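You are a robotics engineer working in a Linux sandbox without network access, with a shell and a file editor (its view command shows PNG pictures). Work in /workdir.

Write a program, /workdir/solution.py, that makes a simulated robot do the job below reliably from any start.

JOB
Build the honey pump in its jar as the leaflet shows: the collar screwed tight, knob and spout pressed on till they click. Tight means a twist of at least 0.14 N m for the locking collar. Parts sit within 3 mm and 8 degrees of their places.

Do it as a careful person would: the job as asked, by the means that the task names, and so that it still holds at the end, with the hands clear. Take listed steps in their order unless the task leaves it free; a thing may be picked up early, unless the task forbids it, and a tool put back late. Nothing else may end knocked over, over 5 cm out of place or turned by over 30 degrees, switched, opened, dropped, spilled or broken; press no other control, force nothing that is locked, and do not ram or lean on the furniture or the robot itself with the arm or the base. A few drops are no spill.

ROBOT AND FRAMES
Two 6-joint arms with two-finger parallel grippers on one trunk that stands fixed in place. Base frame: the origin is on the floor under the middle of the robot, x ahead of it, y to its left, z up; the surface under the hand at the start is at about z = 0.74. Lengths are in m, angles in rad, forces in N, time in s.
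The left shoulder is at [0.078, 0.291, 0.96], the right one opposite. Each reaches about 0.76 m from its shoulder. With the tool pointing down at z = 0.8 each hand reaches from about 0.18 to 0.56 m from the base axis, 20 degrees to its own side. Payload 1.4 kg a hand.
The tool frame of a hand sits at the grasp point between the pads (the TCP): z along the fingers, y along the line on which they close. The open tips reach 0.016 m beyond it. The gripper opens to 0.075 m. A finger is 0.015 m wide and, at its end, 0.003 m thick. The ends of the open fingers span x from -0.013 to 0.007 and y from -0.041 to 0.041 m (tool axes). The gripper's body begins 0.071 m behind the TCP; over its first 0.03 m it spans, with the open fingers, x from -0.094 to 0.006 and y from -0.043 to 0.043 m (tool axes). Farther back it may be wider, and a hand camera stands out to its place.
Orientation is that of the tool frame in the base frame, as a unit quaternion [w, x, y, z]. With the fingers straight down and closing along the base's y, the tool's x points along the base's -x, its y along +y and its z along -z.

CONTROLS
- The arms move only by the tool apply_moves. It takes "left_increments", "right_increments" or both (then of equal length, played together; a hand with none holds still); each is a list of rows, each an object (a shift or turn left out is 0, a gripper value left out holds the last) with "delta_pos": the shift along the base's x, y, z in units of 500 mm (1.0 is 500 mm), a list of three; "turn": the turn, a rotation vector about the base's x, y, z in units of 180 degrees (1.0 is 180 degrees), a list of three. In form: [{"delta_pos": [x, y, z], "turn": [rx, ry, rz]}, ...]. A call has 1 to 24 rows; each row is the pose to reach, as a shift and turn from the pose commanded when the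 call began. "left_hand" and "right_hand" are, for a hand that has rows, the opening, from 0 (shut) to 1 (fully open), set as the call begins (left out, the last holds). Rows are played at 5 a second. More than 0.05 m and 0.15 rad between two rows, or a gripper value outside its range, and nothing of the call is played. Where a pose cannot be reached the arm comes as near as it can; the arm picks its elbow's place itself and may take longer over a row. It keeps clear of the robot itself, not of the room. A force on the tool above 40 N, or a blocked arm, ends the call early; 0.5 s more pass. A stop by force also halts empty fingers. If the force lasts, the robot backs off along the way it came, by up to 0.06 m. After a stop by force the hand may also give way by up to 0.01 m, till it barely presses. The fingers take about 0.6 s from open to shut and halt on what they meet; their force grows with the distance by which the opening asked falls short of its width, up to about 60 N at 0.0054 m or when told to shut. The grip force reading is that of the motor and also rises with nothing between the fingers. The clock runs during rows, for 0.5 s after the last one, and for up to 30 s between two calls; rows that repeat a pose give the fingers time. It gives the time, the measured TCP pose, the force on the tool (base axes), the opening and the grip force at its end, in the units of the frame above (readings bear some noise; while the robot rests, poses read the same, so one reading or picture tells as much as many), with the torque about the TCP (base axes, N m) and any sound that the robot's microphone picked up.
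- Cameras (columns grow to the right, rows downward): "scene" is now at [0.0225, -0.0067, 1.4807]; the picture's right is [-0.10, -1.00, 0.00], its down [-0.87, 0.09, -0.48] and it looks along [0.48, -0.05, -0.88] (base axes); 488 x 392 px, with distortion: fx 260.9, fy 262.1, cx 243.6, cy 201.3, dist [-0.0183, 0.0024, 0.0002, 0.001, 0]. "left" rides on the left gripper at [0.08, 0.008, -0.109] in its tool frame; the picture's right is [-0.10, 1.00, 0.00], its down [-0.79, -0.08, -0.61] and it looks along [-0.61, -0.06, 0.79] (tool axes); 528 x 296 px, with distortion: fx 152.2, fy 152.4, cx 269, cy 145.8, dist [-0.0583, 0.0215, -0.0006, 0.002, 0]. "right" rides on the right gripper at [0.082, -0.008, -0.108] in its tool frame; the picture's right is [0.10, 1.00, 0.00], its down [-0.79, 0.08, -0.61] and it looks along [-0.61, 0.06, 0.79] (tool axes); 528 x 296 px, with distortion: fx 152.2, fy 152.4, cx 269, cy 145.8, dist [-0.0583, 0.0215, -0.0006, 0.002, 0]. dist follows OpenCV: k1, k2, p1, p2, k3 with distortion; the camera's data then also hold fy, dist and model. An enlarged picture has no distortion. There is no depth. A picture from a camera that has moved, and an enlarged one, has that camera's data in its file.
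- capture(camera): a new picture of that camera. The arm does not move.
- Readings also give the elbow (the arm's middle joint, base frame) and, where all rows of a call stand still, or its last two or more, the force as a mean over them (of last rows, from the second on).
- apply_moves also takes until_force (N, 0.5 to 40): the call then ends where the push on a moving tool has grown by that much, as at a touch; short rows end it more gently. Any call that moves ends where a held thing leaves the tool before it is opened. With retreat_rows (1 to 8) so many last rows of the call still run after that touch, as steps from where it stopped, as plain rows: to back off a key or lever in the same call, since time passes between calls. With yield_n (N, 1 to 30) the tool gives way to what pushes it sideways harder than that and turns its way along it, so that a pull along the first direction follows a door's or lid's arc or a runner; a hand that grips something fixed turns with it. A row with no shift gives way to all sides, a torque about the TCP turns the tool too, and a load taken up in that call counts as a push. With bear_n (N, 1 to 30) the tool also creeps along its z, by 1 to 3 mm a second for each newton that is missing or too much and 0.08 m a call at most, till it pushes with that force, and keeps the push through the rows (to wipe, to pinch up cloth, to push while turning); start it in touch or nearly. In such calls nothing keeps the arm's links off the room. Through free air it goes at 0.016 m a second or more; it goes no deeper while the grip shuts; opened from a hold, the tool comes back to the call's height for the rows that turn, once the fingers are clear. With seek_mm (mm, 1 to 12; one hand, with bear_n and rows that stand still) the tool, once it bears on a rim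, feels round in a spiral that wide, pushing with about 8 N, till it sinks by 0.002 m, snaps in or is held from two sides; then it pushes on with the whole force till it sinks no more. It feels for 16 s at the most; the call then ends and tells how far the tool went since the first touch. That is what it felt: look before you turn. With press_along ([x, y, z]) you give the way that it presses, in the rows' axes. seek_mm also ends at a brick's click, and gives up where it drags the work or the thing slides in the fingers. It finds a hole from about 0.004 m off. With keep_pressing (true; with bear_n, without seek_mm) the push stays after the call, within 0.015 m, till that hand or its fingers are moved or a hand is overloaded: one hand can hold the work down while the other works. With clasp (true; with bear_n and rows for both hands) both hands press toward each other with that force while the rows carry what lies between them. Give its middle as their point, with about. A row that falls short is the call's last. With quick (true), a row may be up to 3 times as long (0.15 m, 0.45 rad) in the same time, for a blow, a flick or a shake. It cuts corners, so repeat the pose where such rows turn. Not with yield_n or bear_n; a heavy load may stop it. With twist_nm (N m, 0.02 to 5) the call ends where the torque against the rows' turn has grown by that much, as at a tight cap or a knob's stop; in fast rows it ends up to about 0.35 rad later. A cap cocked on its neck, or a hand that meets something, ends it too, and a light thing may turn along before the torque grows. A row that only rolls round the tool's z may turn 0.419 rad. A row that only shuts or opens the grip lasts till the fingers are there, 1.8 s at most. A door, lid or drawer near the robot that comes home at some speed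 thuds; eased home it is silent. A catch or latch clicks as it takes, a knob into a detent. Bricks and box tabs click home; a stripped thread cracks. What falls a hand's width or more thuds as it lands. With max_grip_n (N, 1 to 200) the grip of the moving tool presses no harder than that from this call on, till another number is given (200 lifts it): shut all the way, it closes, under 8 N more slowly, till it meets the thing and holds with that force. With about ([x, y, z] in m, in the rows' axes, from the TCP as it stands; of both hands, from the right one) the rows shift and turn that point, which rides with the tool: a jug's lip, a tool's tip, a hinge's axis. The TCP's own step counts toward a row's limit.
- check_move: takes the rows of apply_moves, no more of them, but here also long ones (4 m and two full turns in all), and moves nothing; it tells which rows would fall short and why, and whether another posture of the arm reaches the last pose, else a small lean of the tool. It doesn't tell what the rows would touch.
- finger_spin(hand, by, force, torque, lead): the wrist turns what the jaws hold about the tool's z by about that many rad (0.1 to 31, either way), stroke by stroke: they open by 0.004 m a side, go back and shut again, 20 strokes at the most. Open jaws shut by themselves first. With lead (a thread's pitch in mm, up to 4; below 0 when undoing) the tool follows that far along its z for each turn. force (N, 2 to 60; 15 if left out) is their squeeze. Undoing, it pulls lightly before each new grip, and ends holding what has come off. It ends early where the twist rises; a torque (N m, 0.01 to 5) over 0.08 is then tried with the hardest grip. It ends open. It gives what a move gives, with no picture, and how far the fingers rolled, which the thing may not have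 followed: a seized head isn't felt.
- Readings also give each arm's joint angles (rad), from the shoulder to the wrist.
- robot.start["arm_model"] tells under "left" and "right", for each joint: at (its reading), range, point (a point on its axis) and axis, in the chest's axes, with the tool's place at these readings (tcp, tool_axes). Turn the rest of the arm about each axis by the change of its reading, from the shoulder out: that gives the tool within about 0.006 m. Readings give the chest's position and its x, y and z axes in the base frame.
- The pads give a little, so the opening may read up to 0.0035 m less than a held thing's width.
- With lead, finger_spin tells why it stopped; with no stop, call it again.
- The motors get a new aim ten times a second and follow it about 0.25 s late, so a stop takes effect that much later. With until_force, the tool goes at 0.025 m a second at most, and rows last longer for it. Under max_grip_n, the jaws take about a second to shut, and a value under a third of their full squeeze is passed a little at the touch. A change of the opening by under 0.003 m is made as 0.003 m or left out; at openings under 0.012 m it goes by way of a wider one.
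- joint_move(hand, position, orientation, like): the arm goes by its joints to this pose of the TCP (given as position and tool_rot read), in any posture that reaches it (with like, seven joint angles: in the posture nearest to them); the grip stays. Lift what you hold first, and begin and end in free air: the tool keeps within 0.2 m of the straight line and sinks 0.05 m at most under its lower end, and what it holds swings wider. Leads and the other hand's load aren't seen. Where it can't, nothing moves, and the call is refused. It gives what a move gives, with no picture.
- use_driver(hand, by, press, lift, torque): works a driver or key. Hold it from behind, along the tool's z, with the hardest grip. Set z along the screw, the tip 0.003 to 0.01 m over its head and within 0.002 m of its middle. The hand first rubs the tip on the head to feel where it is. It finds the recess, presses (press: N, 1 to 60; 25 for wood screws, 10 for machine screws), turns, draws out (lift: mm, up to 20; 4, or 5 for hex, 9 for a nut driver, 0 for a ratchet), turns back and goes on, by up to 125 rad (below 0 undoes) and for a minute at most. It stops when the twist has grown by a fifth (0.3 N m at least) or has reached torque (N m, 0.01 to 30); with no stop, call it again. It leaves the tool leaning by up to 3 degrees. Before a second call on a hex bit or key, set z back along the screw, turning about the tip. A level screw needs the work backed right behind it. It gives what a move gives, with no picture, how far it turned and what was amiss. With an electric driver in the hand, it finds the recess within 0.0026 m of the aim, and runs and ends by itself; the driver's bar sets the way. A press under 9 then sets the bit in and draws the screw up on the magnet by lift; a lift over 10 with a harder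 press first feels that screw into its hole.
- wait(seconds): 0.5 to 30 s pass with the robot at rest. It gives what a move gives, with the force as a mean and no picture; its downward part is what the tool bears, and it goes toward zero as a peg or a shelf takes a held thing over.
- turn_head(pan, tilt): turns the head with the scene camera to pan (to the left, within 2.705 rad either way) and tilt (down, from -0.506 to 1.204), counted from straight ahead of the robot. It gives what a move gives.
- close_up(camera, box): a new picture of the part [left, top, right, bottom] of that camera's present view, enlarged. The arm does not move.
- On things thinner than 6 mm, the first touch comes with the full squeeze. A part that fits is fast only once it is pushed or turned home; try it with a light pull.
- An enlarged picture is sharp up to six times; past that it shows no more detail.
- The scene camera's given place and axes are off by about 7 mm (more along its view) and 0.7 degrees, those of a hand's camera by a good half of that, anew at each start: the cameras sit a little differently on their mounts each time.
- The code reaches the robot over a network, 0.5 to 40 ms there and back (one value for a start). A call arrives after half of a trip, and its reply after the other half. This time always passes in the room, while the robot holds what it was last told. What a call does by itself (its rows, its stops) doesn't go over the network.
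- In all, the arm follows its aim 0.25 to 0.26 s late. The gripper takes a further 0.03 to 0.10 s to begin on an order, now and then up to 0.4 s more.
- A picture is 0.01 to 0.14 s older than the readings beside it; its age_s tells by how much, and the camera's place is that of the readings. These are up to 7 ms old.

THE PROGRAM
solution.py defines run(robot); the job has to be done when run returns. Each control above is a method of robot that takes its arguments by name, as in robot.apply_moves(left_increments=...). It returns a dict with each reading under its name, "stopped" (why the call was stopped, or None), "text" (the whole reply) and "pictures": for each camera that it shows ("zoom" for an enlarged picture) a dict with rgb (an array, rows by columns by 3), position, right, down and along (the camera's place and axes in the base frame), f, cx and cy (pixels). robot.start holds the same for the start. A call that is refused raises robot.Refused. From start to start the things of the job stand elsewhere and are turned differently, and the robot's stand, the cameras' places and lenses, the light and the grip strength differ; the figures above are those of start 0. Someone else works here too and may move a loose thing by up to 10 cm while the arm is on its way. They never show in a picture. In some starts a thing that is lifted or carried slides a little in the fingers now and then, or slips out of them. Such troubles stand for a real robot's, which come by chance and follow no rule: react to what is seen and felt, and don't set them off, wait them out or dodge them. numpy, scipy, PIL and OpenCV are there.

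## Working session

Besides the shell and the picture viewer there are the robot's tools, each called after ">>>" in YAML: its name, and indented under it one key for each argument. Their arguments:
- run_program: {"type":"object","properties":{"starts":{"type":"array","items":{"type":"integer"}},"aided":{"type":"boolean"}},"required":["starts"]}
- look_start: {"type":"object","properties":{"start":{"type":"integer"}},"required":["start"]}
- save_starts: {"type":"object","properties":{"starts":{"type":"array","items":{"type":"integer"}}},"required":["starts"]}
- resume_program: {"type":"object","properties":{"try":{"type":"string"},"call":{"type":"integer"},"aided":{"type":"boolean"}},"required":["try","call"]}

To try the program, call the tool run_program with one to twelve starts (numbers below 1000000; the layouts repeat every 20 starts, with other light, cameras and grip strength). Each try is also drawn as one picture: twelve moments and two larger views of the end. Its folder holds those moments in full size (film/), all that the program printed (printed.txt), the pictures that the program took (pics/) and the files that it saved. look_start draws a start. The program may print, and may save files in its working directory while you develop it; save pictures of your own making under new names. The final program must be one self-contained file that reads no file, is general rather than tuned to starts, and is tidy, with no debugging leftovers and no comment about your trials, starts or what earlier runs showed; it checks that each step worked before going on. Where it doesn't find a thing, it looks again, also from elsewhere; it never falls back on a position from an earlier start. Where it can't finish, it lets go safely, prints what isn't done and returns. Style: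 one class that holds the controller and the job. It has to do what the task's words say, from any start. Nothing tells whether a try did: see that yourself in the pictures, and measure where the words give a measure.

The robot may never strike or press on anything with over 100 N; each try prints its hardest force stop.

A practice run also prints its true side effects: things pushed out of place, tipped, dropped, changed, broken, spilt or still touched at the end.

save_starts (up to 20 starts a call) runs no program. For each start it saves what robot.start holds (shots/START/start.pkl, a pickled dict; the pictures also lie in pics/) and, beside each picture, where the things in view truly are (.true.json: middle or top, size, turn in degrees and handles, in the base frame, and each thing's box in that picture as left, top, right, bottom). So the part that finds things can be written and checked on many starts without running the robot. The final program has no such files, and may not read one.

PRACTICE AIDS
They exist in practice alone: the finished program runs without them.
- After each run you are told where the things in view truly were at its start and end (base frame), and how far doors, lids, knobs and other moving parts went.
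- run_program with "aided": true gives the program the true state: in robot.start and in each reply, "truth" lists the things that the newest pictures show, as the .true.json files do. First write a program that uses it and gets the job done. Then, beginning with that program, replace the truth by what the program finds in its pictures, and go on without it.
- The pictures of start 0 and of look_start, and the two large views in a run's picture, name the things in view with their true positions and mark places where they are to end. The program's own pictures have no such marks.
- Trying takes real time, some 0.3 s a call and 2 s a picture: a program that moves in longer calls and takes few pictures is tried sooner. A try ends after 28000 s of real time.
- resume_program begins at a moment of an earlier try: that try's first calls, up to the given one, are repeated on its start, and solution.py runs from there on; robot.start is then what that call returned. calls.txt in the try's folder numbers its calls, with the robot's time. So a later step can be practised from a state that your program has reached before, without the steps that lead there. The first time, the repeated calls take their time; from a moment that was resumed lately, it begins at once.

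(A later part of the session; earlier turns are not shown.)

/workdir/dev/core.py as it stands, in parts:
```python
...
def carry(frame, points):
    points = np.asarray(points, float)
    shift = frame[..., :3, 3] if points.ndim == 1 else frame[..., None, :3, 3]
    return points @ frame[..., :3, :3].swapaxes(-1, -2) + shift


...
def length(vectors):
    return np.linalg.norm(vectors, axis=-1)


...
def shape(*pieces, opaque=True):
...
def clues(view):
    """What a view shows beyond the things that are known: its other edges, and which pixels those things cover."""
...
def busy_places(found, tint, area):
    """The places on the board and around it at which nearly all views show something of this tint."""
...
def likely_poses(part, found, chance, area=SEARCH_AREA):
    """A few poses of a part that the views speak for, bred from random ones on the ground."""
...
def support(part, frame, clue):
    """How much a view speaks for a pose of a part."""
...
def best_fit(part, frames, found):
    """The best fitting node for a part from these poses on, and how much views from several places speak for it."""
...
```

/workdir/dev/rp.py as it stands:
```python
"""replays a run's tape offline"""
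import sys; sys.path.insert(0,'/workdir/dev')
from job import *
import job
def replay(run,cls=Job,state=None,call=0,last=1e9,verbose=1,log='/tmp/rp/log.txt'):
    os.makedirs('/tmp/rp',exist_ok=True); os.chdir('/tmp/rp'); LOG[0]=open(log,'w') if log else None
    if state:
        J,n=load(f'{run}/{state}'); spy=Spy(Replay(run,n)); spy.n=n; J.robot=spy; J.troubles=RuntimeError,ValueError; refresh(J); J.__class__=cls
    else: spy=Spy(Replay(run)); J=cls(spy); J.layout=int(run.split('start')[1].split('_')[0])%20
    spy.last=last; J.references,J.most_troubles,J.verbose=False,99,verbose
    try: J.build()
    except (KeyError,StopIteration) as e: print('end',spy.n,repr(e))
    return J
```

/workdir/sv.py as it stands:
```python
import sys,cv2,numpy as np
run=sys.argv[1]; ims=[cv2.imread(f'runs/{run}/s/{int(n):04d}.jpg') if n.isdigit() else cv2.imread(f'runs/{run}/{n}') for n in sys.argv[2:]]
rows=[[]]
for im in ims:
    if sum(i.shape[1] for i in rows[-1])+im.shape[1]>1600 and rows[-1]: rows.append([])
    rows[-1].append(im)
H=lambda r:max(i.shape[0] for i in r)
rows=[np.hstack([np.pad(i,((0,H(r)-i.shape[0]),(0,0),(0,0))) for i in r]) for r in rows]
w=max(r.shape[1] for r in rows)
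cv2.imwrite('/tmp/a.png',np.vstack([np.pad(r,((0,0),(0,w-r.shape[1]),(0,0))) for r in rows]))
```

>>> run_program:
  starts: [211,213,215,218,219,201,204,206,217,214,208,200]

```text
start 211: the program ran to its end; ended at 1056 s after 813 calls; force stops 0; side effects: none; picture: runs/070_start211/film.png
truly, at the start (base frame, m): pump body middle [0.544, 0.114, 0.81], turned -2.0 degrees; valve ball middle [0.34, 0.07, 0.768], turned -90.0 degrees; valve ball middle [0.34, -0.02, 0.768], turned -90.0 degrees; pump spring middle [0.283, -0.029, 0.767], turned -85.0 degrees; pump plunger middle [0.462, -0.002, 0.796], turned 91.0 degrees; jar lid middle [0.5, -0.31, 0.768], turned -90.0 degrees; portion ring middle [0.276, -0.202, 0.745], turned 88.0 degrees; locking collar middle [0.379, -0.417, 0.762], turned 108.0 degrees; pump knob middle [0.28, -0.134, 0.759], turned -152.0 degrees; pump spout middle [0.391, -0.115, 0.766], turned -155.0 degrees; honey jar middle [0.465, -0.135, 0.799], turned -90.0 degrees; pump board middle [0.435, -0.135, 0.77], turned -90.0 degrees
truly, at the end (base frame, m): pump body middle [0.465, -0.135, 0.814], turned -92.0 degrees; pump plunger middle [0.466, -0.116, 0.879], turned 72.0 degrees; jar lid middle [0.465, -0.134, 0.858], turned -92.0 degrees; portion ring middle [0.466, -0.116, 0.88], turned -112.0 degrees; locking collar middle [0.466, -0.115, 0.861], turned -161.0 degrees; pump knob middle [0.466, -0.116, 0.924], turned 50.0 degrees; pump spout middle [0.427, -0.16, 0.876], turned -92.0 degrees; green staff t-shirt middle [0.45, -0.555, 0.784], its own corners (two of the hem, then the upper outer ends) [[0.354, -0.573, 0.742], [0.465, -0.539, 0.741], [0.356, -0.653, 0.749], [0.374, -0.493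, 0.741]], the middle of its top edge [0.556, -0.585, 0.746], 12% lying open
Trouble: the plunger slipped out of the fingers.
The pump is built.
real 1603 cpu 167 mem 343

start 213: the program ran to its end; ended at 1184 s after 881 calls; force stops 0; side effects: none; picture: runs/070_start213/film.png
truly, at the start (base frame, m): pump body middle [0.696, 0.119, 0.759], turned 126.0 degrees; valve ball middle [0.39, 0.02, 0.768], turned -90.0 degrees; valve ball middle [0.39, -0.07, 0.768], turned -90.0 degrees; pump spring middle [0.498, -0.05, 0.781], turned 58.0 degrees; pump plunger middle [0.421, 0.057, 0.796], turned 142.0 degrees; jar lid middle [0.585, -0.374, 0.768], turned 179.0 degrees; portion ring middle [0.483, -0.464, 0.752], turned -63.0 degrees; locking collar middle [0.451, -0.338, 0.767], turned -125.0 degrees; pump knob middle [0.329, -0.128, 0.759], turned -45.0 degrees; pump spout middle [0.328, -0.207, 0.754], turned -173.0 degrees; honey jar middle [0.515, -0.185, 0.799], turned -90.0 degrees; pump board middle [0.485, -0.185, 0.77], turned -90.0 degrees; green staff t-shirt middle [0.5, -0.605, 0.784], its own corners (two of the hem, then the upper outer ends) [[0.404, -0.623, 0.742], [0.515, -0.589, 0.741], [0.406, -0.703, 0.749], [0.424, -0.543, 0.741]], the middle of its top edge [0.606, -0.635, 0.746], 12% lying open
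truly, at the end (base frame, m): pump body middle [0.515, -0.185, 0.814], turned -92.0 degrees; pump plunger middle [0.516, -0.165, 0.879], turned 99.0 degrees; jar lid middle [0.515, -0.184, 0.858], turned -91.0 degrees; portion ring middle [0.516, -0.165, 0.88], turned 2.0 degrees; locking collar middle [0.516, -0.165, 0.861], turned -107.0 degrees; pump knob middle [0.516, -0.165, 0.924], turned -169.0 degrees; pump spout middle [0.477, -0.21, 0.876], turned -93.0 degrees; green staff t-shirt middle [0.5, -0.605, 0.784], its own corners (two of the hem, then the upper outer ends) [[0.404, -0.623, 0.742], [0.515, -0.589, 0.741], [0.406, -0.703, 0.749], [0.424, -0.543, 0.741]], the middle of its top edge [0.606, -0.635, 0.746], 12% lying open
The pump is built.
real 1782 cpu 191 mem 310

start 215: the program ran to its end; ended at 2925 s after 1860 calls; force stops 0; side effects: none; picture: runs/070_start215/film.png
truly, at the start (base frame, m): pump body middle [0.619, 0.184, 0.81], turned -91.0 degrees; valve ball middle [0.44, 0.22, 0.768], turned -90.0 degrees; valve ball middle [0.44, 0.13, 0.768], turned -90.0 degrees; pump spring middle [0.559, 0.273, 0.781], turned -29.0 degrees; pump plunger middle [0.384, 0.3, 0.782], turned 86.0 degrees; jar lid middle [0.658, -0.201, 0.768], turned -4.0 degrees; portion ring middle [0.386, 0.094, 0.752], turned -114.0 degrees; locking collar middle [0.379, 0.016, 0.761], turned -47.0 degrees; pump knob middle [0.494, -0.145, 0.766], turned -116.0 degrees; pump spout middle [0.435, -0.234, 0.765], turned -90.0 degrees; pump board middle [0.535, 0.015, 0.77], turned -90.0 degrees; honey jar middle [0.565, 0.015, 0.799], turned -90.0 degrees
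truly, at the end (base frame, m): pump body middle [0.565, 0.015, 0.814], turned -92.0 degrees; pump plunger middle [0.565, 0.036, 0.879], turned -5.0 degrees; jar lid middle [0.565, 0.016, 0.858], turned -91.0 degrees; portion ring middle [0.566, 0.036, 0.88], turned -63.0 degrees; locking collar middle [0.566, 0.035, 0.861], turned 32.0 degrees; pump knob middle [0.565, 0.036, 0.924], turned -101.0 degrees; pump spout middle [0.435, -0.234, 0.765], turned -90.0 degrees; green staff t-shirt middle [0.55, -0.405, 0.784], its own corners (two of the hem, then the upper outer ends) [[0.454, -0.423, 0.742], [0.565, -0.389, 0.741], [0.456, -0.503, 0.749], [0.474, -0.343, 0.741]], the middle of its top edge [0.656, -0.435, 0.746], 12% lying open
Trouble: the knob was not where it had been.
Trouble: the spout was not found.
Trouble: the spout was not found.
Trouble: the spout was not found.
Trouble: the spout was not found.
Trouble: the spout was not found.
Trouble: the spout was not found.
Trouble: the spout was not found.
Trouble: the spout was not found.
Not done: fit the spout
real 3582 cpu 841 mem 769

start 218: the program ran to its end; ended at 1284 s after 927 calls; force stops 0; side effects: none; picture: runs/070_start218/film.png
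truly, at the start (base frame, m): pump body middle [0.649, 0.037, 0.805], turned -39.0 degrees; valve ball middle [0.39, 0.12, 0.768], turned -90.0 degrees; valve ball middle [0.39, 0.03, 0.768], turned -90.0 degrees; pump spring middle [0.445, 0.018, 0.781], turned 131.0 degrees; pump plunger middle [0.55, 0.165, 0.796], turned -133.0 degrees; jar lid middle [0.55, -0.26, 0.768], turned -90.0 degrees; portion ring middle [0.446, -0.368, 0.745], turned -30.0 degrees; locking collar middle [0.391, -0.191, 0.767], turned 175.0 degrees; pump knob middle [0.638, -0.233, 0.76], turned 26.0 degrees; pump spout middle [0.419, -0.245, 0.766], turned -77.0 degrees; green staff t-shirt middle [0.5, -0.505, 0.784], its own corners (two of the hem, then the upper outer ends) [[0.404, -0.523, 0.742], [0.515, -0.489, 0.741], [0.406, -0.603, 0.749], [0.424, -0.443, 0.741]], the middle of its top edge [0.606, -0.535, 0.746], 12% lying open; honey jar middle [0.515, -0.085, 0.799], turned -90.0 degrees; pump board middle [0.485, -0.085, 0.77], turned -90.0 degrees
truly, at the end (base frame, m): pump body middle [0.515, -0.085, 0.814], turned -92.0 degrees; pump plunger middle [0.516, -0.066, 0.879], turned -158.0 degrees; jar lid middle [0.516, -0.086, 0.858], turned -91.0 degrees; portion ring middle [0.516, -0.066, 0.88], turned -34.0 degrees; locking collar middle [0.516, -0.065, 0.861], turned 136.0 degrees; pump knob middle [0.516, -0.066, 0.924], turned 14.0 degrees; pump spout middle [0.477, -0.111, 0.876], turned -91.0 degrees; green staff t-shirt middle [0.5, -0.505, 0.784], its own corners (two of the hem, then the upper outer ends) [[0.404, -0.523, 0.742], [0.515, -0.489, 0.741], [0.406, -0.603, 0.749], [0.424, -0.443, 0.741]], the middle of its top edge [0.606, -0.535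, 0.746], 12% lying open
Trouble: the fingers missed the part.
The pump is built.
real 1972 cpu 218 mem 349

start 219: the program ran to its end; ended at 1152 s after 898 calls; force stops 0; side effects: none; picture: runs/070_start219/film.png
truly, at the start (base frame, m): pump body middle [0.485, 0.168, 0.81], turned -36.0 degrees; valve ball middle [0.34, 0.22, 0.768], turned -90.0 degrees; valve ball middle [0.34, 0.13, 0.768], turned -90.0 degrees; pump spring middle [0.486, 0.272, 0.781], turned 169.0 degrees; pump plunger middle [0.429, 0.28, 0.796], turned 175.0 degrees; jar lid middle [0.573, -0.182, 0.768], turned 102.0 degrees; portion ring middle [0.266, 0.098, 0.745], turned 13.0 degrees; locking collar middle [0.445, -0.174, 0.767], turned -63.0 degrees; pump knob middle [0.286, -0.254, 0.76], turned -73.0 degrees; pump spout middle [0.319, 0.03, 0.757], turned 111.0 degrees; honey jar middle [0.465, 0.015, 0.799], turned -90.0 degrees; pump board middle [0.435, 0.015, 0.77], turned -90.0 degrees; green staff t-shirt middle [0.45, -0.405, 0.784], its own corners (two of the hem, then the upper outer ends) [[0.354, -0.423, 0.742], [0.465, -0.389, 0.741], [0.356, -0.503, 0.749], [0.374, -0.343, 0.741]], the middle of its top edge [0.556, -0.435, 0.746], 12% lying open
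truly, at the end (base frame, m): pump body middle [0.466, 0.015, 0.814], turned -90.0 degrees; pump plunger middle [0.466, 0.034, 0.879], turned 124.0 degrees; jar lid middle [0.466, 0.016, 0.858], turned -91.0 degrees; portion ring middle [0.466, 0.034, 0.88], turned 94.0 degrees; locking collar middle [0.466, 0.035, 0.861], turned -58.0 degrees; pump knob middle [0.466, 0.034, 0.924], turned -39.0 degrees; pump spout middle [0.429, -0.011, 0.876], turned -91.0 degrees; green staff t-shirt middle [0.45, -0.405, 0.784], its own corners (two of the hem, then the upper outer ends) [[0.354, -0.423, 0.742], [0.465, -0.389, 0.741], [0.356, -0.503, 0.749], [0.374, -0.343, 0.741]], the middle of its top edge [0.556, -0.435, 0.746], 12% lying open; folded green t-shirt middle [0.455, -0.744, 0.769], turned -89.0 degrees; folded green t-shirt middle [0.461, -0.752, 0.749], turned -91.0 degrees
The pump is built.
real 1847 cpu 180 mem 331

start 201: the program ran to its end; ended at 1306 s after 940 calls; force stops 0; side effects: none; picture: runs/070_start201/film.png
truly, at the start (base frame, m): pump body middle [0.669, 0.083, 0.81], turned 71.0 degrees; valve ball middle [0.44, 0.12, 0.768], turned -90.0 degrees; valve ball middle [0.44, 0.03, 0.768], turned -90.0 degrees; pump spring middle [0.477, 0.053, 0.781], turned 20.0 degrees; pump plunger middle [0.496, 0.197, 0.782], turned 69.0 degrees; jar lid middle [0.547, -0.312, 0.768], turned 93.0 degrees; portion ring middle [0.381, -0.305, 0.745], turned 59.0 degrees; locking collar middle [0.45, -0.331, 0.767], turned -20.0 degrees; pump knob middle [0.385, -0.04, 0.761], turned -153.0 degrees; pump spout middle [0.392, -0.21, 0.766], turned 19.0 degrees; honey jar middle [0.565, -0.085, 0.799], turned -90.0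 degrees; pump board middle [0.535, -0.085, 0.77], turned -90.0 degrees
truly, at the end (base frame, m): pump body middle [0.565, -0.085, 0.814], turned -92.0 degrees; pump plunger middle [0.566, -0.064, 0.879], turned 51.0 degrees; jar lid middle [0.566, -0.084, 0.858], turned -91.0 degrees; portion ring middle [0.566, -0.065, 0.88], turned 101.0 degrees; locking collar middle [0.566, -0.065, 0.861], turned 84.0 degrees; pump knob middle [0.566, -0.064, 0.924], turned 92.0 degrees; pump spout middle [0.527, -0.109, 0.876], turned -93.0 degrees; green staff t-shirt middle [0.55, -0.505, 0.784], its own corners (two of the hem, then the upper outer ends) [[0.454, -0.523, 0.742], [0.565, -0.489, 0.741], [0.456, -0.603, 0.749], [0.474, -0.443, 0.741]], the middle of its top edge [0.656, -0.535, 0.746], 12% lying open
Trouble: the lid was not where it had been.
The pump is built.
real 1970 cpu 197 mem 322

start 204: the program ran to its end; ended at 1298 s after 968 calls; force stops 0; side effects: none; picture: runs/070_start204/film.png
truly, at the start (base frame, m): pump body middle [0.695, 0.123, 0.759], turned 128.0 degrees; valve ball middle [0.39, 0.07, 0.768], turned -90.0 degrees; valve ball middle [0.39, -0.02, 0.768], turned -90.0 degrees; pump spring middle [0.427, 0.047, 0.781], turned -79.0 degrees; pump plunger middle [0.55, -0.032, 0.796], turned -107.0 degrees; jar lid middle [0.55, -0.31, 0.768], turned -90.0 degrees; portion ring middle [0.325, -0.159, 0.745], turned 28.0 degrees; locking collar middle [0.641, -0.246, 0.761], turned 117.0 degrees; pump knob middle [0.371, -0.097, 0.766], turned 16.0 degrees; pump spout middle [0.438, -0.345, 0.766], turned 122.0 degrees; honey jar middle [0.515, -0.135, 0.799], turned -90.0 degrees; pump board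 middle [0.485, -0.135, 0.77], turned -90.0 degrees; green staff t-shirt middle [0.5, -0.555, 0.784], its own corners (two of the hem, then the upper outer ends) [[0.404, -0.573, 0.742], [0.515, -0.539, 0.741], [0.406, -0.653, 0.749], [0.424, -0.493, 0.741]], the middle of its top edge [0.606, -0.585, 0.746], 12% lying open
truly, at the end (base frame, m): pump body middle [0.515, -0.135, 0.814], turned -91.0 degrees; pump plunger middle [0.515, -0.116, 0.879], turned -102.0 degrees; jar lid middle [0.515, -0.135, 0.858], turned -90.0 degrees; portion ring middle [0.515, -0.116, 0.88], turned 15.0 degrees; locking collar middle [0.515, -0.115, 0.861], turned 148.0 degrees; pump knob middle [0.515, -0.116, 0.924], turned 9.0 degrees; pump spout middle [0.477, -0.161, 0.876], turned -91.0 degrees; green staff t-shirt middle [0.5, -0.555, 0.784], its own corners (two of the hem, then the upper outer ends) [[0.404, -0.573, 0.742], [0.515, -0.539, 0.741], [0.406, -0.653, 0.749], [0.424, -0.493, 0.741]], the middle of its top edge [0.606, -0.585, 0.746], 12% lying open
Trouble: the spring slipped out of the fingers.
The pump is built.
real 1974 cpu 188 mem 302

start 206: the program ran to its end; ended at 1567 s after 1123 calls; force stops 0; side effects: none; picture: runs/070_start206/film.png
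truly, at the start (base frame, m): pump body middle [0.613, 0.1, 0.81], turned 26.0 degrees; valve ball middle [0.39, 0.12, 0.768], turned -90.0 degrees; valve ball middle [0.39, 0.03, 0.768], turned -90.0 degrees; pump spring middle [0.425, 0.157, 0.781], turned 116.0 degrees; pump plunger middle [0.538, 0.154, 0.796], turned 150.0 degrees; jar lid middle [0.562, -0.31, 0.768], turned 48.0 degrees; portion ring middle [0.423, -0.215, 0.759], turned 116.0 degrees; pump knob middle [0.376, -0.022, 0.766], turned 75.0 degrees; pump spout middle [0.341, -0.245, 0.76], turned -176.0 degrees; honey jar middle [0.515, -0.085, 0.799], turned -90.0 degrees; pump board middle [0.485, -0.085, 0.77], turned -90.0 degrees
truly, at the end (base frame, m): pump body middle [0.516, -0.084, 0.814], turned -90.0 degrees; pump plunger middle [0.516, -0.064, 0.879], turned 128.0 degrees; jar lid middle [0.516, -0.084, 0.858], turned -90.0 degrees; portion ring middle [0.517, -0.064, 0.88], turned 126.0 degrees; locking collar middle [0.516, -0.064, 0.861], turned 57.0 degrees; pump knob middle [0.516, -0.064, 0.924], turned 54.0 degrees; pump spout middle [0.479, -0.111, 0.876], turned -88.0 degrees; green staff t-shirt middle [0.5, -0.505, 0.784], its own corners (two of the hem, then the upper outer ends) [[0.404, -0.523, 0.742], [0.515, -0.489, 0.741], [0.406, -0.603, 0.749], [0.424, -0.443, 0.741]], the middle of its top edge [0.606, -0.535, 0.746], 12% lying open
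Trouble: the body slipped out of the fingers.
Trouble: the collar is tight, but not down on the lid.
Trouble: the collar is tight, but not down on the lid.
Trouble: the collar is tight, but not down on the lid.
Trouble: the collar is tight, but not down on the lid.
The pump is built.
real 2349 cpu 232 mem 321

start 217: the program ran to its end; ended at 1460 s after 1038 calls; force stops 0; side effects: none; picture: runs/070_start217/film.png
truly, at the start (base frame, m): pump body middle [0.635, 0.134, 0.81], turned -19.0 degrees; valve ball middle [0.49, 0.12, 0.768], turned -90.0 degrees; valve ball middle [0.49, 0.03, 0.768], turned -90.0 degrees; pump spring middle [0.507, 0.088, 0.781], turned -6.0 degrees; pump plunger middle [0.431, 0.158, 0.782], turned -89.0 degrees; jar lid middle [0.68, -0.29, 0.768], turned 137.0 degrees; portion ring middle [0.502, -0.236, 0.759], turned 96.0 degrees; pump knob middle [0.472, -0.036, 0.766], turned -31.0 degrees; pump spout middle [0.41, -0.193, 0.75], turned 171.0 degrees; green staff t-shirt middle [0.6, -0.505, 0.784], its own corners (two of the hem, then the upper outer ends) [[0.504, -0.523, 0.742], [0.615, -0.489, 0.741], [0.506, -0.603, 0.749], [0.524, -0.443, 0.741]], the middle of its top edge [0.706, -0.535, 0.746], 12% lying open; pump board middle [0.585, -0.085, 0.77], turned -90.0 degrees; honey jar middle [0.615, -0.085, 0.799], turned -90.0 degrees
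truly, at the end (base frame, m): pump body middle [0.615, -0.085, 0.814], turned -92.0 degrees; pump plunger middle [0.616, -0.065, 0.879], turned -119.0 degrees; jar lid middle [0.616, -0.084, 0.858], turned -91.0 degrees; portion ring middle [0.616, -0.065, 0.88], turned 142.0 degrees; locking collar middle [0.616, -0.065, 0.861], turned -129.0 degrees; pump knob middle [0.616, -0.065, 0.924], turned -55.0 degrees; pump spout middle [0.577, -0.11, 0.876], turned -91.0 degrees; green staff t-shirt middle [0.6, -0.505, 0.784], its own corners (two of the hem, then the upper outer ends) [[0.504, -0.523, 0.742], [0.615, -0.489, 0.741], [0.506, -0.603, 0.749], [0.524, -0.443, 0.741]], the middle of its top edge [0.706, -0.535, 0.746], 12% lying open
The pump is built.
real 2263 cpu 197 mem 341

start 214: the program ran to its end; ended at 1329 s after 968 calls; force stops 0; side effects: none; picture: runs/070_start214/film.png
truly, at the start (base frame, m): pump body middle [0.647, 0.329, 0.81], turned -139.0 degrees; valve ball middle [0.44, 0.27, 0.768], turned -90.0 degrees; valve ball middle [0.44, 0.18, 0.768], turned -90.0 degrees; pump spring middle [0.414, 0.307, 0.781], turned -57.0 degrees; pump plunger middle [0.573, 0.183, 0.796], turned 18.0 degrees; jar lid middle [0.642, -0.11, 0.768], turned 166.0 degrees; portion ring middle [0.38, 0.155, 0.745], turned 117.0 degrees; locking collar middle [0.514, -0.221, 0.761], turned -12.0 degrees; pump knob middle [0.438, -0.252, 0.752], turned 171.0 degrees; pump spout middle [0.382, -0.058, 0.755], turned 180.0 degrees; green staff t-shirt middle [0.55, -0.355, 0.784], its own corners (two of the hem, then the upper outer ends) [[0.454, -0.373, 0.742], [0.565, -0.339, 0.741], [0.456, -0.453, 0.749], [0.474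, -0.293, 0.741]], the middle of its top edge [0.656, -0.385, 0.746], 12% lying open; honey jar middle [0.565, 0.065, 0.799], turned -90.0 degrees; pump board middle [0.535, 0.065, 0.77], turned -90.0 degrees; folded green t-shirt middle [0.555, -0.694, 0.769], turned -89.0 degrees
truly, at the end (base frame, m): pump body middle [0.566, 0.065, 0.814], turned -90.0 degrees; pump plunger middle [0.565, 0.085, 0.879], turned 21.0 degrees; jar lid middle [0.566, 0.064, 0.858], turned -91.0 degrees; portion ring middle [0.566, 0.085, 0.88], turned 102.0 degrees; locking collar middle [0.566, 0.085, 0.861], turned 90.0 degrees; pump knob middle [0.565, 0.085, 0.924], turned 91.0 degrees; pump spout middle [0.529, 0.039, 0.876], turned -90.0 degrees; green staff t-shirt middle [0.55, -0.355, 0.784], its own corners (two of the hem, then the upper outer ends) [[0.454, -0.373, 0.742], [0.565, -0.339, 0.741], [0.456, -0.453, 0.749], [0.474, -0.293, 0.741]], the middle of its top edge [0.656, -0.385, 0.746], 12% lying open; folded green t-shirt middle [0.555, -0.694, 0.769], turned -89.0 degrees
Trouble: the spout slipped out of the fingers.
The pump is built.
real 2051 cpu 212 mem 297

start 208: the program ran to its end; ended at 1136 s after 878 calls; force stops 0; side effects: none; picture: runs/070_start208/film.png
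truly, at the start (base frame, m): pump body middle [0.477, 0.077, 0.81], turned 14.0 degrees; valve ball middle [0.34, 0.07, 0.768], turned -90.0 degrees; valve ball middle [0.34, -0.02, 0.768], turned -90.0 degrees; pump spring middle [0.314, 0.025, 0.781], turned -135.0 degrees; pump plunger middle [0.409, 0.154, 0.782], turned 155.0 degrees; jar lid middle [0.539, -0.349, 0.768], turned -137.0 degrees; locking collar middle [0.262, -0.302, 0.762], turned 84.0 degrees; pump knob middle [0.588, -0.146, 0.76], turned -22.0 degrees; pump spout middle [0.317, -0.387, 0.761], turned -50.0 degrees; honey jar middle [0.465, -0.135, 0.799], turned -90.0 degrees; pump board middle [0.435, -0.135, 0.77], turned -90.0 degrees
truly, at the end (base frame, m): pump body middle [0.466, -0.134, 0.814], turned -90.0 degrees; pump plunger middle [0.465, -0.115, 0.879], turned 126.0 degrees; jar lid middle [0.467, -0.134, 0.858], turned -90.0 degrees; portion ring middle [0.465, -0.115, 0.88], turned -116.0 degrees; locking collar middle [0.466, -0.114, 0.861], turned -58.0 degrees; pump knob middle [0.465, -0.115, 0.924], turned -86.0 degrees; pump spout middle [0.429, -0.161, 0.876], turned -89.0 degrees; green staff t-shirt middle [0.45, -0.555, 0.784], its own corners (two of the hem, then the upper outer ends) [[0.354, -0.573, 0.742], [0.465, -0.539, 0.741], [0.356, -0.653, 0.749], [0.374, -0.493, 0.741]], the middle of its top edge [0.556, -0.585, 0.746], 12% lying open
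The pump is built.
real 1717 cpu 174 mem 310

start 200: the program ran to its end; ended at 1182 s after 912 calls; force stops 0; side effects: none; picture: runs/070_start200/film.png
truly, at the start (base frame, m): pump body middle [0.565, 0.084, 0.81], turned 104.0 degrees; valve ball middle [0.34, 0.17, 0.768], turned -90.0 degrees; valve ball middle [0.34, 0.08, 0.768], turned -90.0 degrees; pump spring middle [0.398, 0.25, 0.767], turned -44.0 degrees; pump plunger middle [0.459, 0.147, 0.796], turned -19.0 degrees; jar lid middle [0.53, -0.26, 0.768], turned -83.0 degrees; portion ring middle [0.316, -0.119, 0.759], turned 73.0 degrees; locking collar middle [0.426, -0.319, 0.761], turned 44.0 degrees; pump knob middle [0.573, -0.069, 0.766], turned 153.0 degrees; pump spout middle [0.281, 0.003, 0.757], turned 167.0 degrees; honey jar middle [0.465, -0.035, 0.799], turned -90.0 degrees; pump board middle [0.435, -0.035, 0.77], turned -90.0 degrees; green staff t-shirt middle [0.45, -0.455, 0.784], its own corners (two of the hem, then the upper outer ends) [[0.354, -0.473, 0.742], [0.465, -0.439, 0.741], [0.356, -0.553, 0.749], [0.374, -0.393, 0.741]], the middle of its top edge [0.556, -0.485, 0.746], 12% lying open
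truly, at the end (base frame, m): pump body middle [0.464, -0.036, 0.814], turned -90.0 degrees; pump plunger middle [0.465, -0.016, 0.879], turned -45.0 degrees; jar lid middle [0.465, -0.036, 0.858], turned -90.0 degrees; portion ring middle [0.465, -0.016, 0.88], turned 53.0 degrees; locking collar middle [0.464, -0.016, 0.861], turned 141.0 degrees; pump knob middle [0.465, -0.016, 0.924], turned 152.0 degrees; pump spout middle [0.427, -0.06, 0.876], turned -93.0 degrees; green staff t-shirt middle [0.45, -0.455, 0.784], its own corners (two of the hem, then the upper outer ends) [[0.354, -0.473, 0.742], [0.465, -0.439, 0.741], [0.356, -0.553, 0.749], [0.374, -0.393, 0.741]], the middle of its top edge [0.556, -0.485, 0.746], 12% lying open; folded green t-shirt middle [0.455, -0.794, 0.769], turned -89.0 degrees
Trouble: the fingers missed the part.
The pump is built.
real 1930 cpu 161 mem 318
```

```bash
cd /workdir; grep -nE "survey|spout|TROUBLE" runs/070_start215/log.txt | head -24 | cut -c1-250; ls runs/070_start215/*.png | head -8; grep -nE "collar|stroke|stopped" runs/070_start206/log.txt | sed -n 1,90p | cut -c1-190
```

```text
7:[35] survey 8 body 0.75 0.7/0 | firs 0.57 True | seco 0.26 True | spri 0.40 0.9/0 | plun 0.57 1.7/0 | lid 0.56 0.7/0 | coll 0.85 0.9/-1 | ring 1.25 0.5/2 | knob 1.87 1.4/0 | spou -1.00 False
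8:[61] survey 16 body 1.26 0.5/0 | firs 0.77 True | seco 0.27 True | spri 0.40 0.9/0 | plun 0.59 1.7/0 | lid 0.83 0.5/0 | coll 0.83 0.8/-1 | ring 1.24 0.5/2 | knob 2.69 1.1/0 | spou -1.00 False
9:[83] survey 24 body 1.99 0.5/0 | firs 1.21 True | seco 0.49 True | spri 0.81 0.8/0 | plun 0.92 1.4/0 | lid 1.40 0.6/0 | coll 1.42 0.8/-1 | ring 2.22 0.5/2 | knob 4.17 1.1/0 | spou -1.00 False
10:[105] survey 32 body 2.54 0.6/0 | firs 1.58 True | seco 0.76 True | spri 0.95 0.8/0 | plun 1.26 1.5/0 | lid 1.61 0.5/0 | coll 1.94 0.8/-1 | ring 3.08 0.6/2 | knob 4.75 1.1/0 | spou -1.00 False
11:[127] survey 40 body 2.84 0.6/0 | firs 1.89 True | seco 0.90 True | spri 1.02 0.9/0 | plun 1.39 1.4/0 | lid 1.90 0.5/0 | coll 2.55 0.8/-1 | ring 3.52 0.6/2 | knob 7.21 1.1/0 | spou -1.00 False
191:[815] TROUBLE install_knob RuntimeError('the knob was not where it had been') pick < bring < install
193:[843] survey 9 knob 2.72 86.3/0 | spou -1.00 False
220:[942] survey 8 spou -1.00 False
221:[968] survey 16 spou -1.00 False
222:[990] survey 24 spou -1.00 False
223:[1012] survey 32 spou -1.00 False
224:[1034] survey 40 spou -1.00 False
225:[1034] TROUBLE install_spout RuntimeError('the spout was not found') locate < bring < install
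227:[1060] survey 8 spou -1.00 False
228:[1086] survey 16 spou -1.00 False
229:[1108] survey 24 spou -1.00 False
230:[1130] survey 32 spou -1.00 False
231:[1152] survey 40 spou -1.00 False
232:[1152] TROUBLE install_spout RuntimeError('the spout was not found') locate < bring < install
234:[1178] survey 8 spou -1.00 False
235:[1204] survey 16 spou -1.00 False
236:[1226] survey 24 spou -1.00 False
237:[1248] survey 32 spou -1.00 False
238:[1270] survey 40 spou -1.00 False
runs/070_start215/film.png
runs/070_start215/survey1012.png
runs/070_start215/survey1034.png
runs/070_start215/survey105.png
runs/070_start215/survey1060.png
runs/070_start215/survey1086.png
runs/070_start215/survey1108.png
runs/070_start215/survey1130.png
18:[64] !! ['heard: thud', 'stopped in row 11 (left hand): the held thing left the tool; the commanded pose is now the measured one'] 
103:[377] !! ['the left tool went since the first touch: [-0.0022, 0.0, -0.0318]', 'stopped in row 2 (left hand): it sank and bears again, or is held from two sides; the commanded pose is no
138:[514] confirm collar right 0.26 agree 0.33  [   0.5    0.2   -0.    -0.     0.  -103.7]
139:[514] plan collar right [27.82 10.3 ] w 42.3 tilt 25 head 45 SKEW25 at [ 86.4 -56.3   0. ] [0. 0. 1.] 9s
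144:[555] confirm collar right 0.32 agree 0.48  [-0.1  0.1  0.  -0.  -0.   0. ]
145:[555] plan collar right [1.82 0.83] w 42.3 tilt 45 head 52  at [  60.4 -130.     0. ] [-0.  0.  1.] 0s
146:[560] confirm collar right 0.14 agree 0.42  [ 0.   0.1  0.   0.  -0.   0. ]
148:[569] measure collar slip [-0.   0.2 -0.7 -0.1 -0.2  0.1] at [  54.4 -130.7   36.5] [1.4 0.1] agree [0.75 0.71]
150:[573] put collar right tilt 45 head 29 14.0 cost 0.8
151:[582] measure collar slip [-1.3 -0.3  1.7 -0.7 -0.4  0.7] at [ -4.5  18.  161.5] [ 1.5 -0. ] agree [0.66 0.64 0.43] host [ 0.6 18.6 82.9] [-0.   -0.01  1.  ]
153:[590] measure collar slip [ 0.2  0.1 -0.3  0.4 -0.2 -0.4] at [ -0.9  18.1 150.3] [-0.1  0.5] agree [0.73 0.62 0.47] host [ 0.7 18.6 83.4] [-0.01 -0.01  1.  ]
155:[597] measure collar slip [ 0.5  0.1 -0.6 -0.   0.2 -0. ] at [ -0.4  16.2 150.4] [0.1 0. ] agree [0.74 0.66 0.45] host [ 0.7 18.6 83.2] [-0.01 -0.    1.  ]
157:[606] measure collar slip [ 0.1  0.1 -0.1  0.2 -0.  -0.2] at [ -0.4  17.5 147.7] [0.1 0.5] agree [0.75 0.66 0.37] host [ 0.8 18.6 83.1] [-0.01 -0.01  1.  ]
158:[612] measure collar slip [ 0.1  0.2 -0.1 -0.1  0.2  0.1] at [ -0.6  18.9 136. ] [0.4 0.1] agree [0.69 0.58 0.45] host [ 0.1 -1.6  4.3] [-0. -0. -0.]
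159:[619] measure collar slip [-0.2 -0.5  0.2  0.2 -0.1 -0.1] at [ -0.2  18.3 120.3] [-0.   0.2] agree [0.67 0.66 0.21] host [ 0.2 -1.7  4.3] [ 0.  -0.  -0.5]
161:[629] watch collar 0.50 [ -0.5  19.6 101.6] [-0.02 -0.03  1.  ] [0.4  0.54 0.61]
162:[629] DONE install_collar t=790
163:== state collar at call 629
165:[649]   stroke left 23 0.0
166:[656]   stroke left 23 0.07
167:[663]   stroke left 23 0.03
168:[670]   stroke left 23 0.05
169:[677]   stroke left 23 0.07
170:[684]   stroke left 23 0.03
171:[691]   stroke left 23 0.02
172:[698]   stroke left 23 0.02
173:[705]   stroke left 23 0.04
174:[708] !! ['stopped in row 24 (left hand): the torque grew by the amount asked; the commanded pose is now the measured one'] 
175:[711]   stroke left 23 inf
176:[716]   stroke left 9 1.0
177:[725] watch collar 0.68 [-1.  17.9 97.2] [-0.01 -0.02  1.  ] [0.68 0.  ]
178:[725] TROUBLE tighten_collar RuntimeError('the collar is tight, but not down on the lid') tighten
181:[743] !! ['stopped in row 22 (right hand): the torque grew by the amount asked; the commanded pose is now the measured one'] 
182:[746]   stroke right 23 inf
183:[751]   stroke right 9 0.49
184:[758] watch collar 0.73 [-1.6 19.1 97. ] [-0.02 -0.01  1.  ] [0.73 0.  ]
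185:[758] TROUBLE tighten_collar RuntimeError('the collar is tight, but not down on the lid') tighten
188:[777]   stroke left 13 0.21
189:[782]   stroke left 9 0.82
190:[791] watch collar 0.67 [-1.3 18.1 98.4] [-0.03 -0.04  1.  ] [0.67 0.  ]
191:[791] TROUBLE tighten_collar RuntimeError('the collar is tight, but not down on the lid') tighten
193:[808]   stroke right 15 0.08
194:[813]   stroke right 15 0.11
195:[816] !! ['stopped in row 16 (right hand): the torque grew by the amount asked; the commanded pose is now the measured one'] 
196:[819]   stroke right 15 inf
197:[824]   stroke right 9 0.39
198:[831] watch collar 0.67 [-1.4 18.7 97.5] [-0.   -0.02  1.  ] [0.67 0.  ]
199:[831] TROUBLE tighten_collar RuntimeError('the collar is tight, but not down on the lid') tighten
202:[848] !! ['stopped in row 18 (right hand): the torque grew by the amount asked; the commanded pose is now the measured one'] 
203:[851]   stroke right 17 inf
204:[856]   stroke right 9 0.37
205:[863] watch collar 0.75 [-1.3 19.1 96.9] [-0.02 -0.01  1.  ] [0.75 0.  ]
206:[863] DONE tighten_collar t=1215
207:== state tighten_collar at call 863
269:[1055] !! ['the right tool went since the first touch: [-0.0002, -0.0016, -0.0102]', 'stopped in row 2 (right hand): it sank and bears again, or is held from two sides; the commanded pos
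```

View /workdir/runs/070_start215/survey35.png

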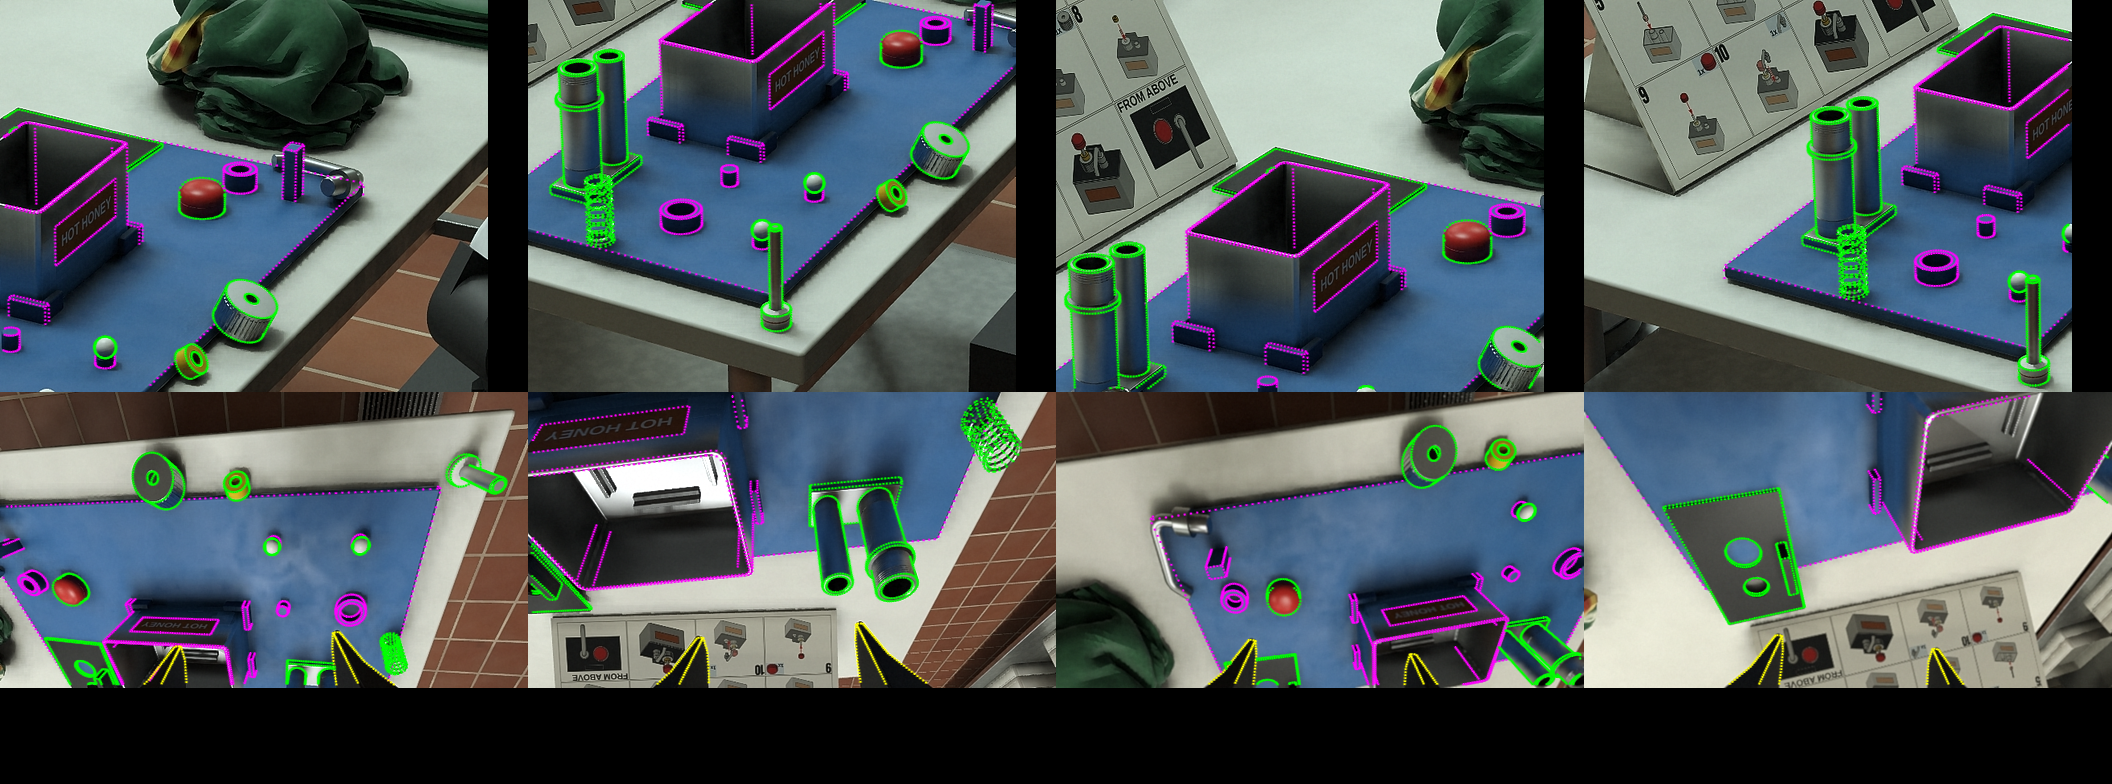

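```bash
cd /workdir; grep -h "watch collar" runs/06[0-8]_*/log.txt runs/070_*/log.txt | sed 's/[][]/ /g' | awk '$7<99.5 {print $7}' | sort -n | tr '\n' ' '; echo; for f in runs/06[78]_*/log.txt runs/070_*/log.txt; do echo "$(basename $(dirname $f)) $(grep -E 'stroke' $f | awk '{printf "%s:%s ", $4, $5}' | cut -c1-150) | $(grep 'watch collar' $f | sed 's/[][]/ /g' | awk '{printf "%s ", $7}')"; done; python3 sv.py 070_start206 629 725 758 863
```

```text
94.6 94.6 94.8 94.8 94.9 94.9 95. 95. 95.1 95.1 95.1 95.2 95.2 95.2 95.2 95.3 95.3 95.4 95.4 95.4 95.5 95.6 95.6 95.7 95.7 95.8 95.8 95.8 95.8 95.9 96. 96.1 96.3 96.3 96.3 96.8 96.9 97. 97. 97.2 97.5 98.4 
067_start1000  | 
067_start1002 25:0.05 25:0.03 25:0.08 25:0.02 25:0.08 25:0.01 25:0.06 25:0.06 25:inf 9:0.6  | 100.4 95.1 
067_start1003 25:0.02 25:0.05 25:inf 9:0.05 25:0.03 25:0.02 25:0.01 25:inf 9:0.11 25:0.03 25:0.27 9:0.97  | 100.5 95.7 
067_start3005  | 
067_start3006 25:0.01 25:0.04 25:0.08 25:0.01 25:0.02 25:0.04 25:0.0 25:0.02 25:0.24 9:0.74  | 100.1 95.2 
067_start3034 25:0.01 25:-0.01 25:0.06 25:0.03 25:0.03 25:0.06 25:0.04 25:0.01 25:0.23 9:0.82  | 100.2 95.3 
067_start43 25:0.04 25:0.06 25:0.02 25:0.02 25:0.02 25:0.04 25:inf 9:0.04 25:inf 9:0.07 25:0.12 25:inf 9:0.6  | 100.1 95. 
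067_start46 19:0.03 19:0.02 19:0.02 19:0.05 19:0.06 19:0.05 19:0.01 19:0.05 19:0.03 19:0.04 19:0.03 19:0.17 9:0.93  | 100.2 94.8 
068_start1000 25:0.05 25:0.07 25:0.05 25:0.02 25:0.06 25:0.0 25:0.02 25:0.06 25:inf 9:0.81  | 100.8 95.2 
068_start1002 25:inf 9:0.06 25:0.04 25:0.03 25:0.02 25:0.09 25:0.0 25:0.02 25:0.01 25:inf 9:0.8  | 100.3 94.9 
068_start1003 25:0.0 25:0.02 25:0.06 25:0.01 25:0.01 25:0.06 25:0.03 25:-0.02 25:inf 9:0.65  | 101.2 95.4 
068_start147 25:0.04 25:0.06 25:0.05 25:0.02 25:0.03 25:0.03 25:0.05 25:0.07 25:0.27 9:0.46  | 101.2 95.2 
068_start148 21:0.05 21:0.03 21:0.04 21:0.03 21:0.05 21:0.03 21:0.04 21:0.05 21:0.02 21:0.03 21:inf 9:0.46  | 101.5 95.6 
068_start149 25:-0.01 25:0.04 25:0.08 25:0.01 25:0.06 25:0.06 25:0.03 25:0.03 25:0.24 9:0.36  | 100.6 95.2 
068_start150 25:0.04 25:0.04 25:0.01 25:0.05 25:0.02 25:0.03 25:0.01 25:0.03 25:inf 9:0.64  | 100.9 96.3 
068_start152 25:0.03 25:0.02 25:0.05 25:0.02 25:0.05 25:0.05 25:0.05 25:0.04 25:inf 9:0.71  | 100.7 95.8 
068_start154 25:0.01 25:0.04 25:0.11 25:0.03 25:0.05 25:0.03 25:0.03 25:0.07 25:0.17 9:0.39  | 100.8 95.4 
068_start156 25:0.04 25:0.03 25:0.06 25:0.01 25:0.02 25:0.05 25:0.04 25:0.06 25:inf 9:0.78  | 100.7 95.6 
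068_start157 19:0.04 19:0.05 19:0.03 19:0.07 19:0.07 19:0.03 19:0.03 19:0.08 19:0.04 19:0.04 19:0.02 19:0.23 9:0.37  | 100. 96.1 
068_start3005 25:0.06 25:0.06 25:0.1 25:0.09 25:0.09 25:0.09 25:0.17 9:0.06 25:0.07 25:inf 9:0.7  | 101.2 95.8 
070_start200 25:0.14 25:0.07 25:0.05 25:0.03 25:0.06 25:0.07 25:0.04 25:0.03 25:inf 9:0.4  | 100.3 95.7 
070_start201 25:0.03 25:0.07 25:0.04 25:0.04 25:0.05 25:0.1 25:0.06 25:0.03 25:0.15 25:inf 9:0.45  | 100.4 95.4 
070_start204 25:0.05 25:0.02 25:0.06 25:0.02 25:0.03 25:-0.04 25:0.02 25:0.04 25:0.26 9:0.62  | 100.5 96.3 
070_start206 23:0.0 23:0.07 23:0.03 23:0.05 23:0.07 23:0.03 23:0.02 23:0.02 23:0.04 23:inf 9:1.0 23:inf 9:0.49 13:0.21 9:0.82 15:0.08 15:0.11 15:inf 9:0.39 17:inf  | 101.6 97.2 97. 98.4 97.5 96.9 
070_start208 25:0.04 25:0.05 25:0.07 25:0.04 25:0.06 25:0.03 25:0.03 25:0.06 25:0.31 9:0.5  | 100.4 94.8 
070_start211 25:0.04 25:0.05 25:-0.01 25:0.03 25:0.03 25:0.07 25:0.08 25:0.02 25:inf 9:0.54  | 101. 96. 
070_start213 25:0.0 25:0.07 25:0.03 25:0.04 25:-0.01 25:0.07 25:0.01 25:0.07 25:inf 9:0.77  | 100.8 94.6 
070_start214 25:0.02 25:0.03 25:0.08 25:0.06 25:0.04 25:0.04 25:0.05 25:0.05 25:inf 9:0.84  | 100.2 95.5 
070_start215 25:0.08 25:0.03 25:0.04 25:-0.02 25:0.08 25:0.0 25:0.07 25:0.04 25:0.3 9:0.57  | 101.2 94.9 
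070_start217 19:0.06 19:0.01 19:0.06 19:0.03 19:0.06 19:0.06 19:0.05 19:0.03 19:0.04 19:0.08 19:0.08 19:0.12 19:inf 9:0.6  | 100.9 96.3 
070_start218 25:0.03 25:0.07 25:0.04 25:0.02 25:0.05 25:0.0 25:0.0 25:0.03 25:0.07 25:inf 9:0.35  | 100.5 94.6 
070_start219 25:0.1 25:0.05 25:0.04 25:0.04 25:0.06 25:0.04 25:0.01 25:0.04 25:0.16 25:0.51 9:0.38  | 100.6 95.3 
```

```bash
cd /workdir; cat > /tmp/sp.py <<'E'
import sys; sys.path.insert(0,'/workdir/dev')
from rp import *
job.save_state=lambda *a: None
class K(Job):
    def shot(s,*a,**k): pass
    def search(s,part,views,afresh):
        if part.name=='spout' and afresh:
            found=[clues(v) for v in views]; pickle.dump((views,),open('/tmp/spv.pkl','wb'))
            pl=busy_places(found,part.tint,SEARCH_AREA); print('places',len(pl),(length((pl-(-.13,-.249,0))[:,:2])<.05).sum())
            import collections; print(collections.Counter(map(tuple,(pl[:,:2]/.05).round().astype(int)*50)).most_common(12))
            for k in range(3):
                fr=likely_poses(part,found,s.chance)
                for f in fr: print((carry(f,part.shape.middle)/MM).round(),f[2,:3].round(2),'%.2f'%best_fit(part,[f],found)[0],np.round([support(part,f,c) for c in found],2))
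            raise KeyError('stop')
        return super().search(part,views,afresh)
replay('070_start215',K)
E
export OMP_NUM_THREADS=1 OPENBLAS_NUM_THREADS=1; python3 /tmp/sp.py 2>&1 | tail -20 | cut -c1-420
```

```text
places 2632 236
[((np.int64(-200), np.int64(300)), 112), ((np.int64(0), np.int64(300)), 88), ((np.int64(-200), np.int64(0)), 74), ((np.int64(250), np.int64(300)), 71), ((np.int64(-150), np.int64(-250)), 69), ((np.int64(50), np.int64(300)), 67), ((np.int64(-200), np.int64(-200)), 65), ((np.int64(-50), np.int64(300)), 64), ((np.int64(-200), np.int64(-250)), 63), ((np.int64(-100), np.int64(-300)), 63), ((np.int64(-200), np.int64(50)), 
[-49.  29.  10.] [ 0.14 -0.96  0.26] -1.00 [0.12 0.09 0.12 0.07 0.07 0.   0.07 0.  ]
[-48.  25.  10.] [ 0.14 -0.96  0.26] -1.00 [0.11 0.12 0.09 0.06 0.08 0.   0.08 0.  ]
[-51.  22.  10.] [0.14 0.96 0.26] -1.00 [0.08 0.06 0.15 0.09 0.06 0.   0.07 0.  ]
[-48.  31.  10.] [ 0.14 -0.96  0.26] -1.00 [0.12 0.1  0.1  0.05 0.08 0.   0.05 0.  ]
[-48.  37.  10.] [ 0.14 -0.96  0.26] -1.00 [0.16 0.12 0.11 0.08 0.05 0.   0.03 0.  ]
[-48.  26.  10.] [ 0.14 -0.96  0.26] -1.00 [0.12 0.11 0.09 0.08 0.07 0.   0.08 0.  ]
[-48.  25.  10.] [ 0.14 -0.96  0.26] -1.00 [0.11 0.11 0.09 0.06 0.08 0.   0.09 0.  ]
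[-48.  -3.  10.] [0.14 0.96 0.26] -1.00 [ 0.12  0.1   0.1   0.03  0.08 -0.01  0.08  0.  ]
[-48.  26.  10.] [ 0.14 -0.96  0.26] -1.00 [0.12 0.12 0.1  0.07 0.06 0.   0.07 0.  ]
[-50.  15.  10.] [0.14 0.96 0.26] -1.00 [0.12 0.08 0.11 0.07 0.07 0.   0.1  0.  ]
[-50.  15.  11.] [0.14 0.96 0.26] -1.00 [0.12 0.09 0.11 0.06 0.07 0.   0.09 0.  ]
[-48.  25.  10.] [ 0.14 -0.96  0.26] -1.00 [0.11 0.12 0.1  0.06 0.08 0.   0.06 0.  ]
end 35 KeyError('stop')
```

```bash
cd /workdir; for f in runs/06[78]_*/log.txt runs/070_*/log.txt; do n=$(awk '/DONE find_parts/{exit} /survey/{n++} END{print n}' $f); echo "$(basename $(dirname $f)) rounds $n: $(grep -m1 survey $f | cut -d' ' -f4- | tr '|' '\n' | awk '{split($3,a,"/"); if($3=="False" || a[1]+0>4) printf "%s ", $0}')"; done; ls dev
```

```text
067_start1000 rounds 1: 
067_start1002 rounds 1: 
067_start1003 rounds 1:  plun 0.37 6.5/1   knob 0.51 7.3/0  
067_start3005 rounds 1: 
067_start3006 rounds 1: 
067_start3034 rounds 1:  knob 0.44 6.2/-103  
067_start43 rounds 1: 
067_start46 rounds 5:  spou -1.00 False 
068_start1000 rounds 1: 
068_start1002 rounds 3:  seco 0.01 False   spri 0.40 5.1/-0  
068_start1003 rounds 1:  knob 0.55 7.1/1  
068_start147 rounds 1: 
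068_start148 rounds 5:  spou -1.00 False 
068_start149 rounds 1: 
068_start150 rounds 1: 
068_start152 rounds 2:  spou -1.00 False 
068_start154 rounds 1:  coll 0.43 5.4/1   knob 0.47 7.6/-177  
068_start156 rounds 1: 
068_start157 rounds 1: 
068_start3005 rounds 1: 
070_start200 rounds 1: 
070_start201 rounds 1: 
070_start204 rounds 1: 
070_start206 rounds 1: 
070_start208 rounds 1: 
070_start211 rounds 1: 
070_start213 rounds 1: 
070_start214 rounds 1: 
070_start215 rounds 5:  spou -1.00 False 
070_start217 rounds 1: 
070_start218 rounds 1: 
070_start219 rounds 1:  spou 0.30 4.5/13 
__pycache__
asdummy.py
core.py
det.py
det2.py
drift.py
drifts.py
dsum
dummy.py
ed.py
flaws.py
geo0.py
job.py
kit.py
leaflets.pkl
maps.py
mc.py
mc2.py
models0.py
plans.py
poses.py
poses0.pkl
poses1.pkl
poses10.pkl
poses11.pkl
poses12.pkl
poses13.pkl
poses14.pkl
poses15.pkl
poses16.pkl
poses17.pkl
poses18.pkl
poses19.pkl
poses2.pkl
poses3.pkl
poses4.pkl
poses5.pkl
poses6.pkl
poses7.pkl
poses8.pkl
poses9.pkl
press_run.py
rb.py
rp.py
shapefit.py
show.py
steps_run.py
survey_run.py
t1.py
t2.py
t3.py
t4.py
t5.py
t6.py
t7.py
t8.py
terms.py
unused.py
why.py
wrapper.py
```

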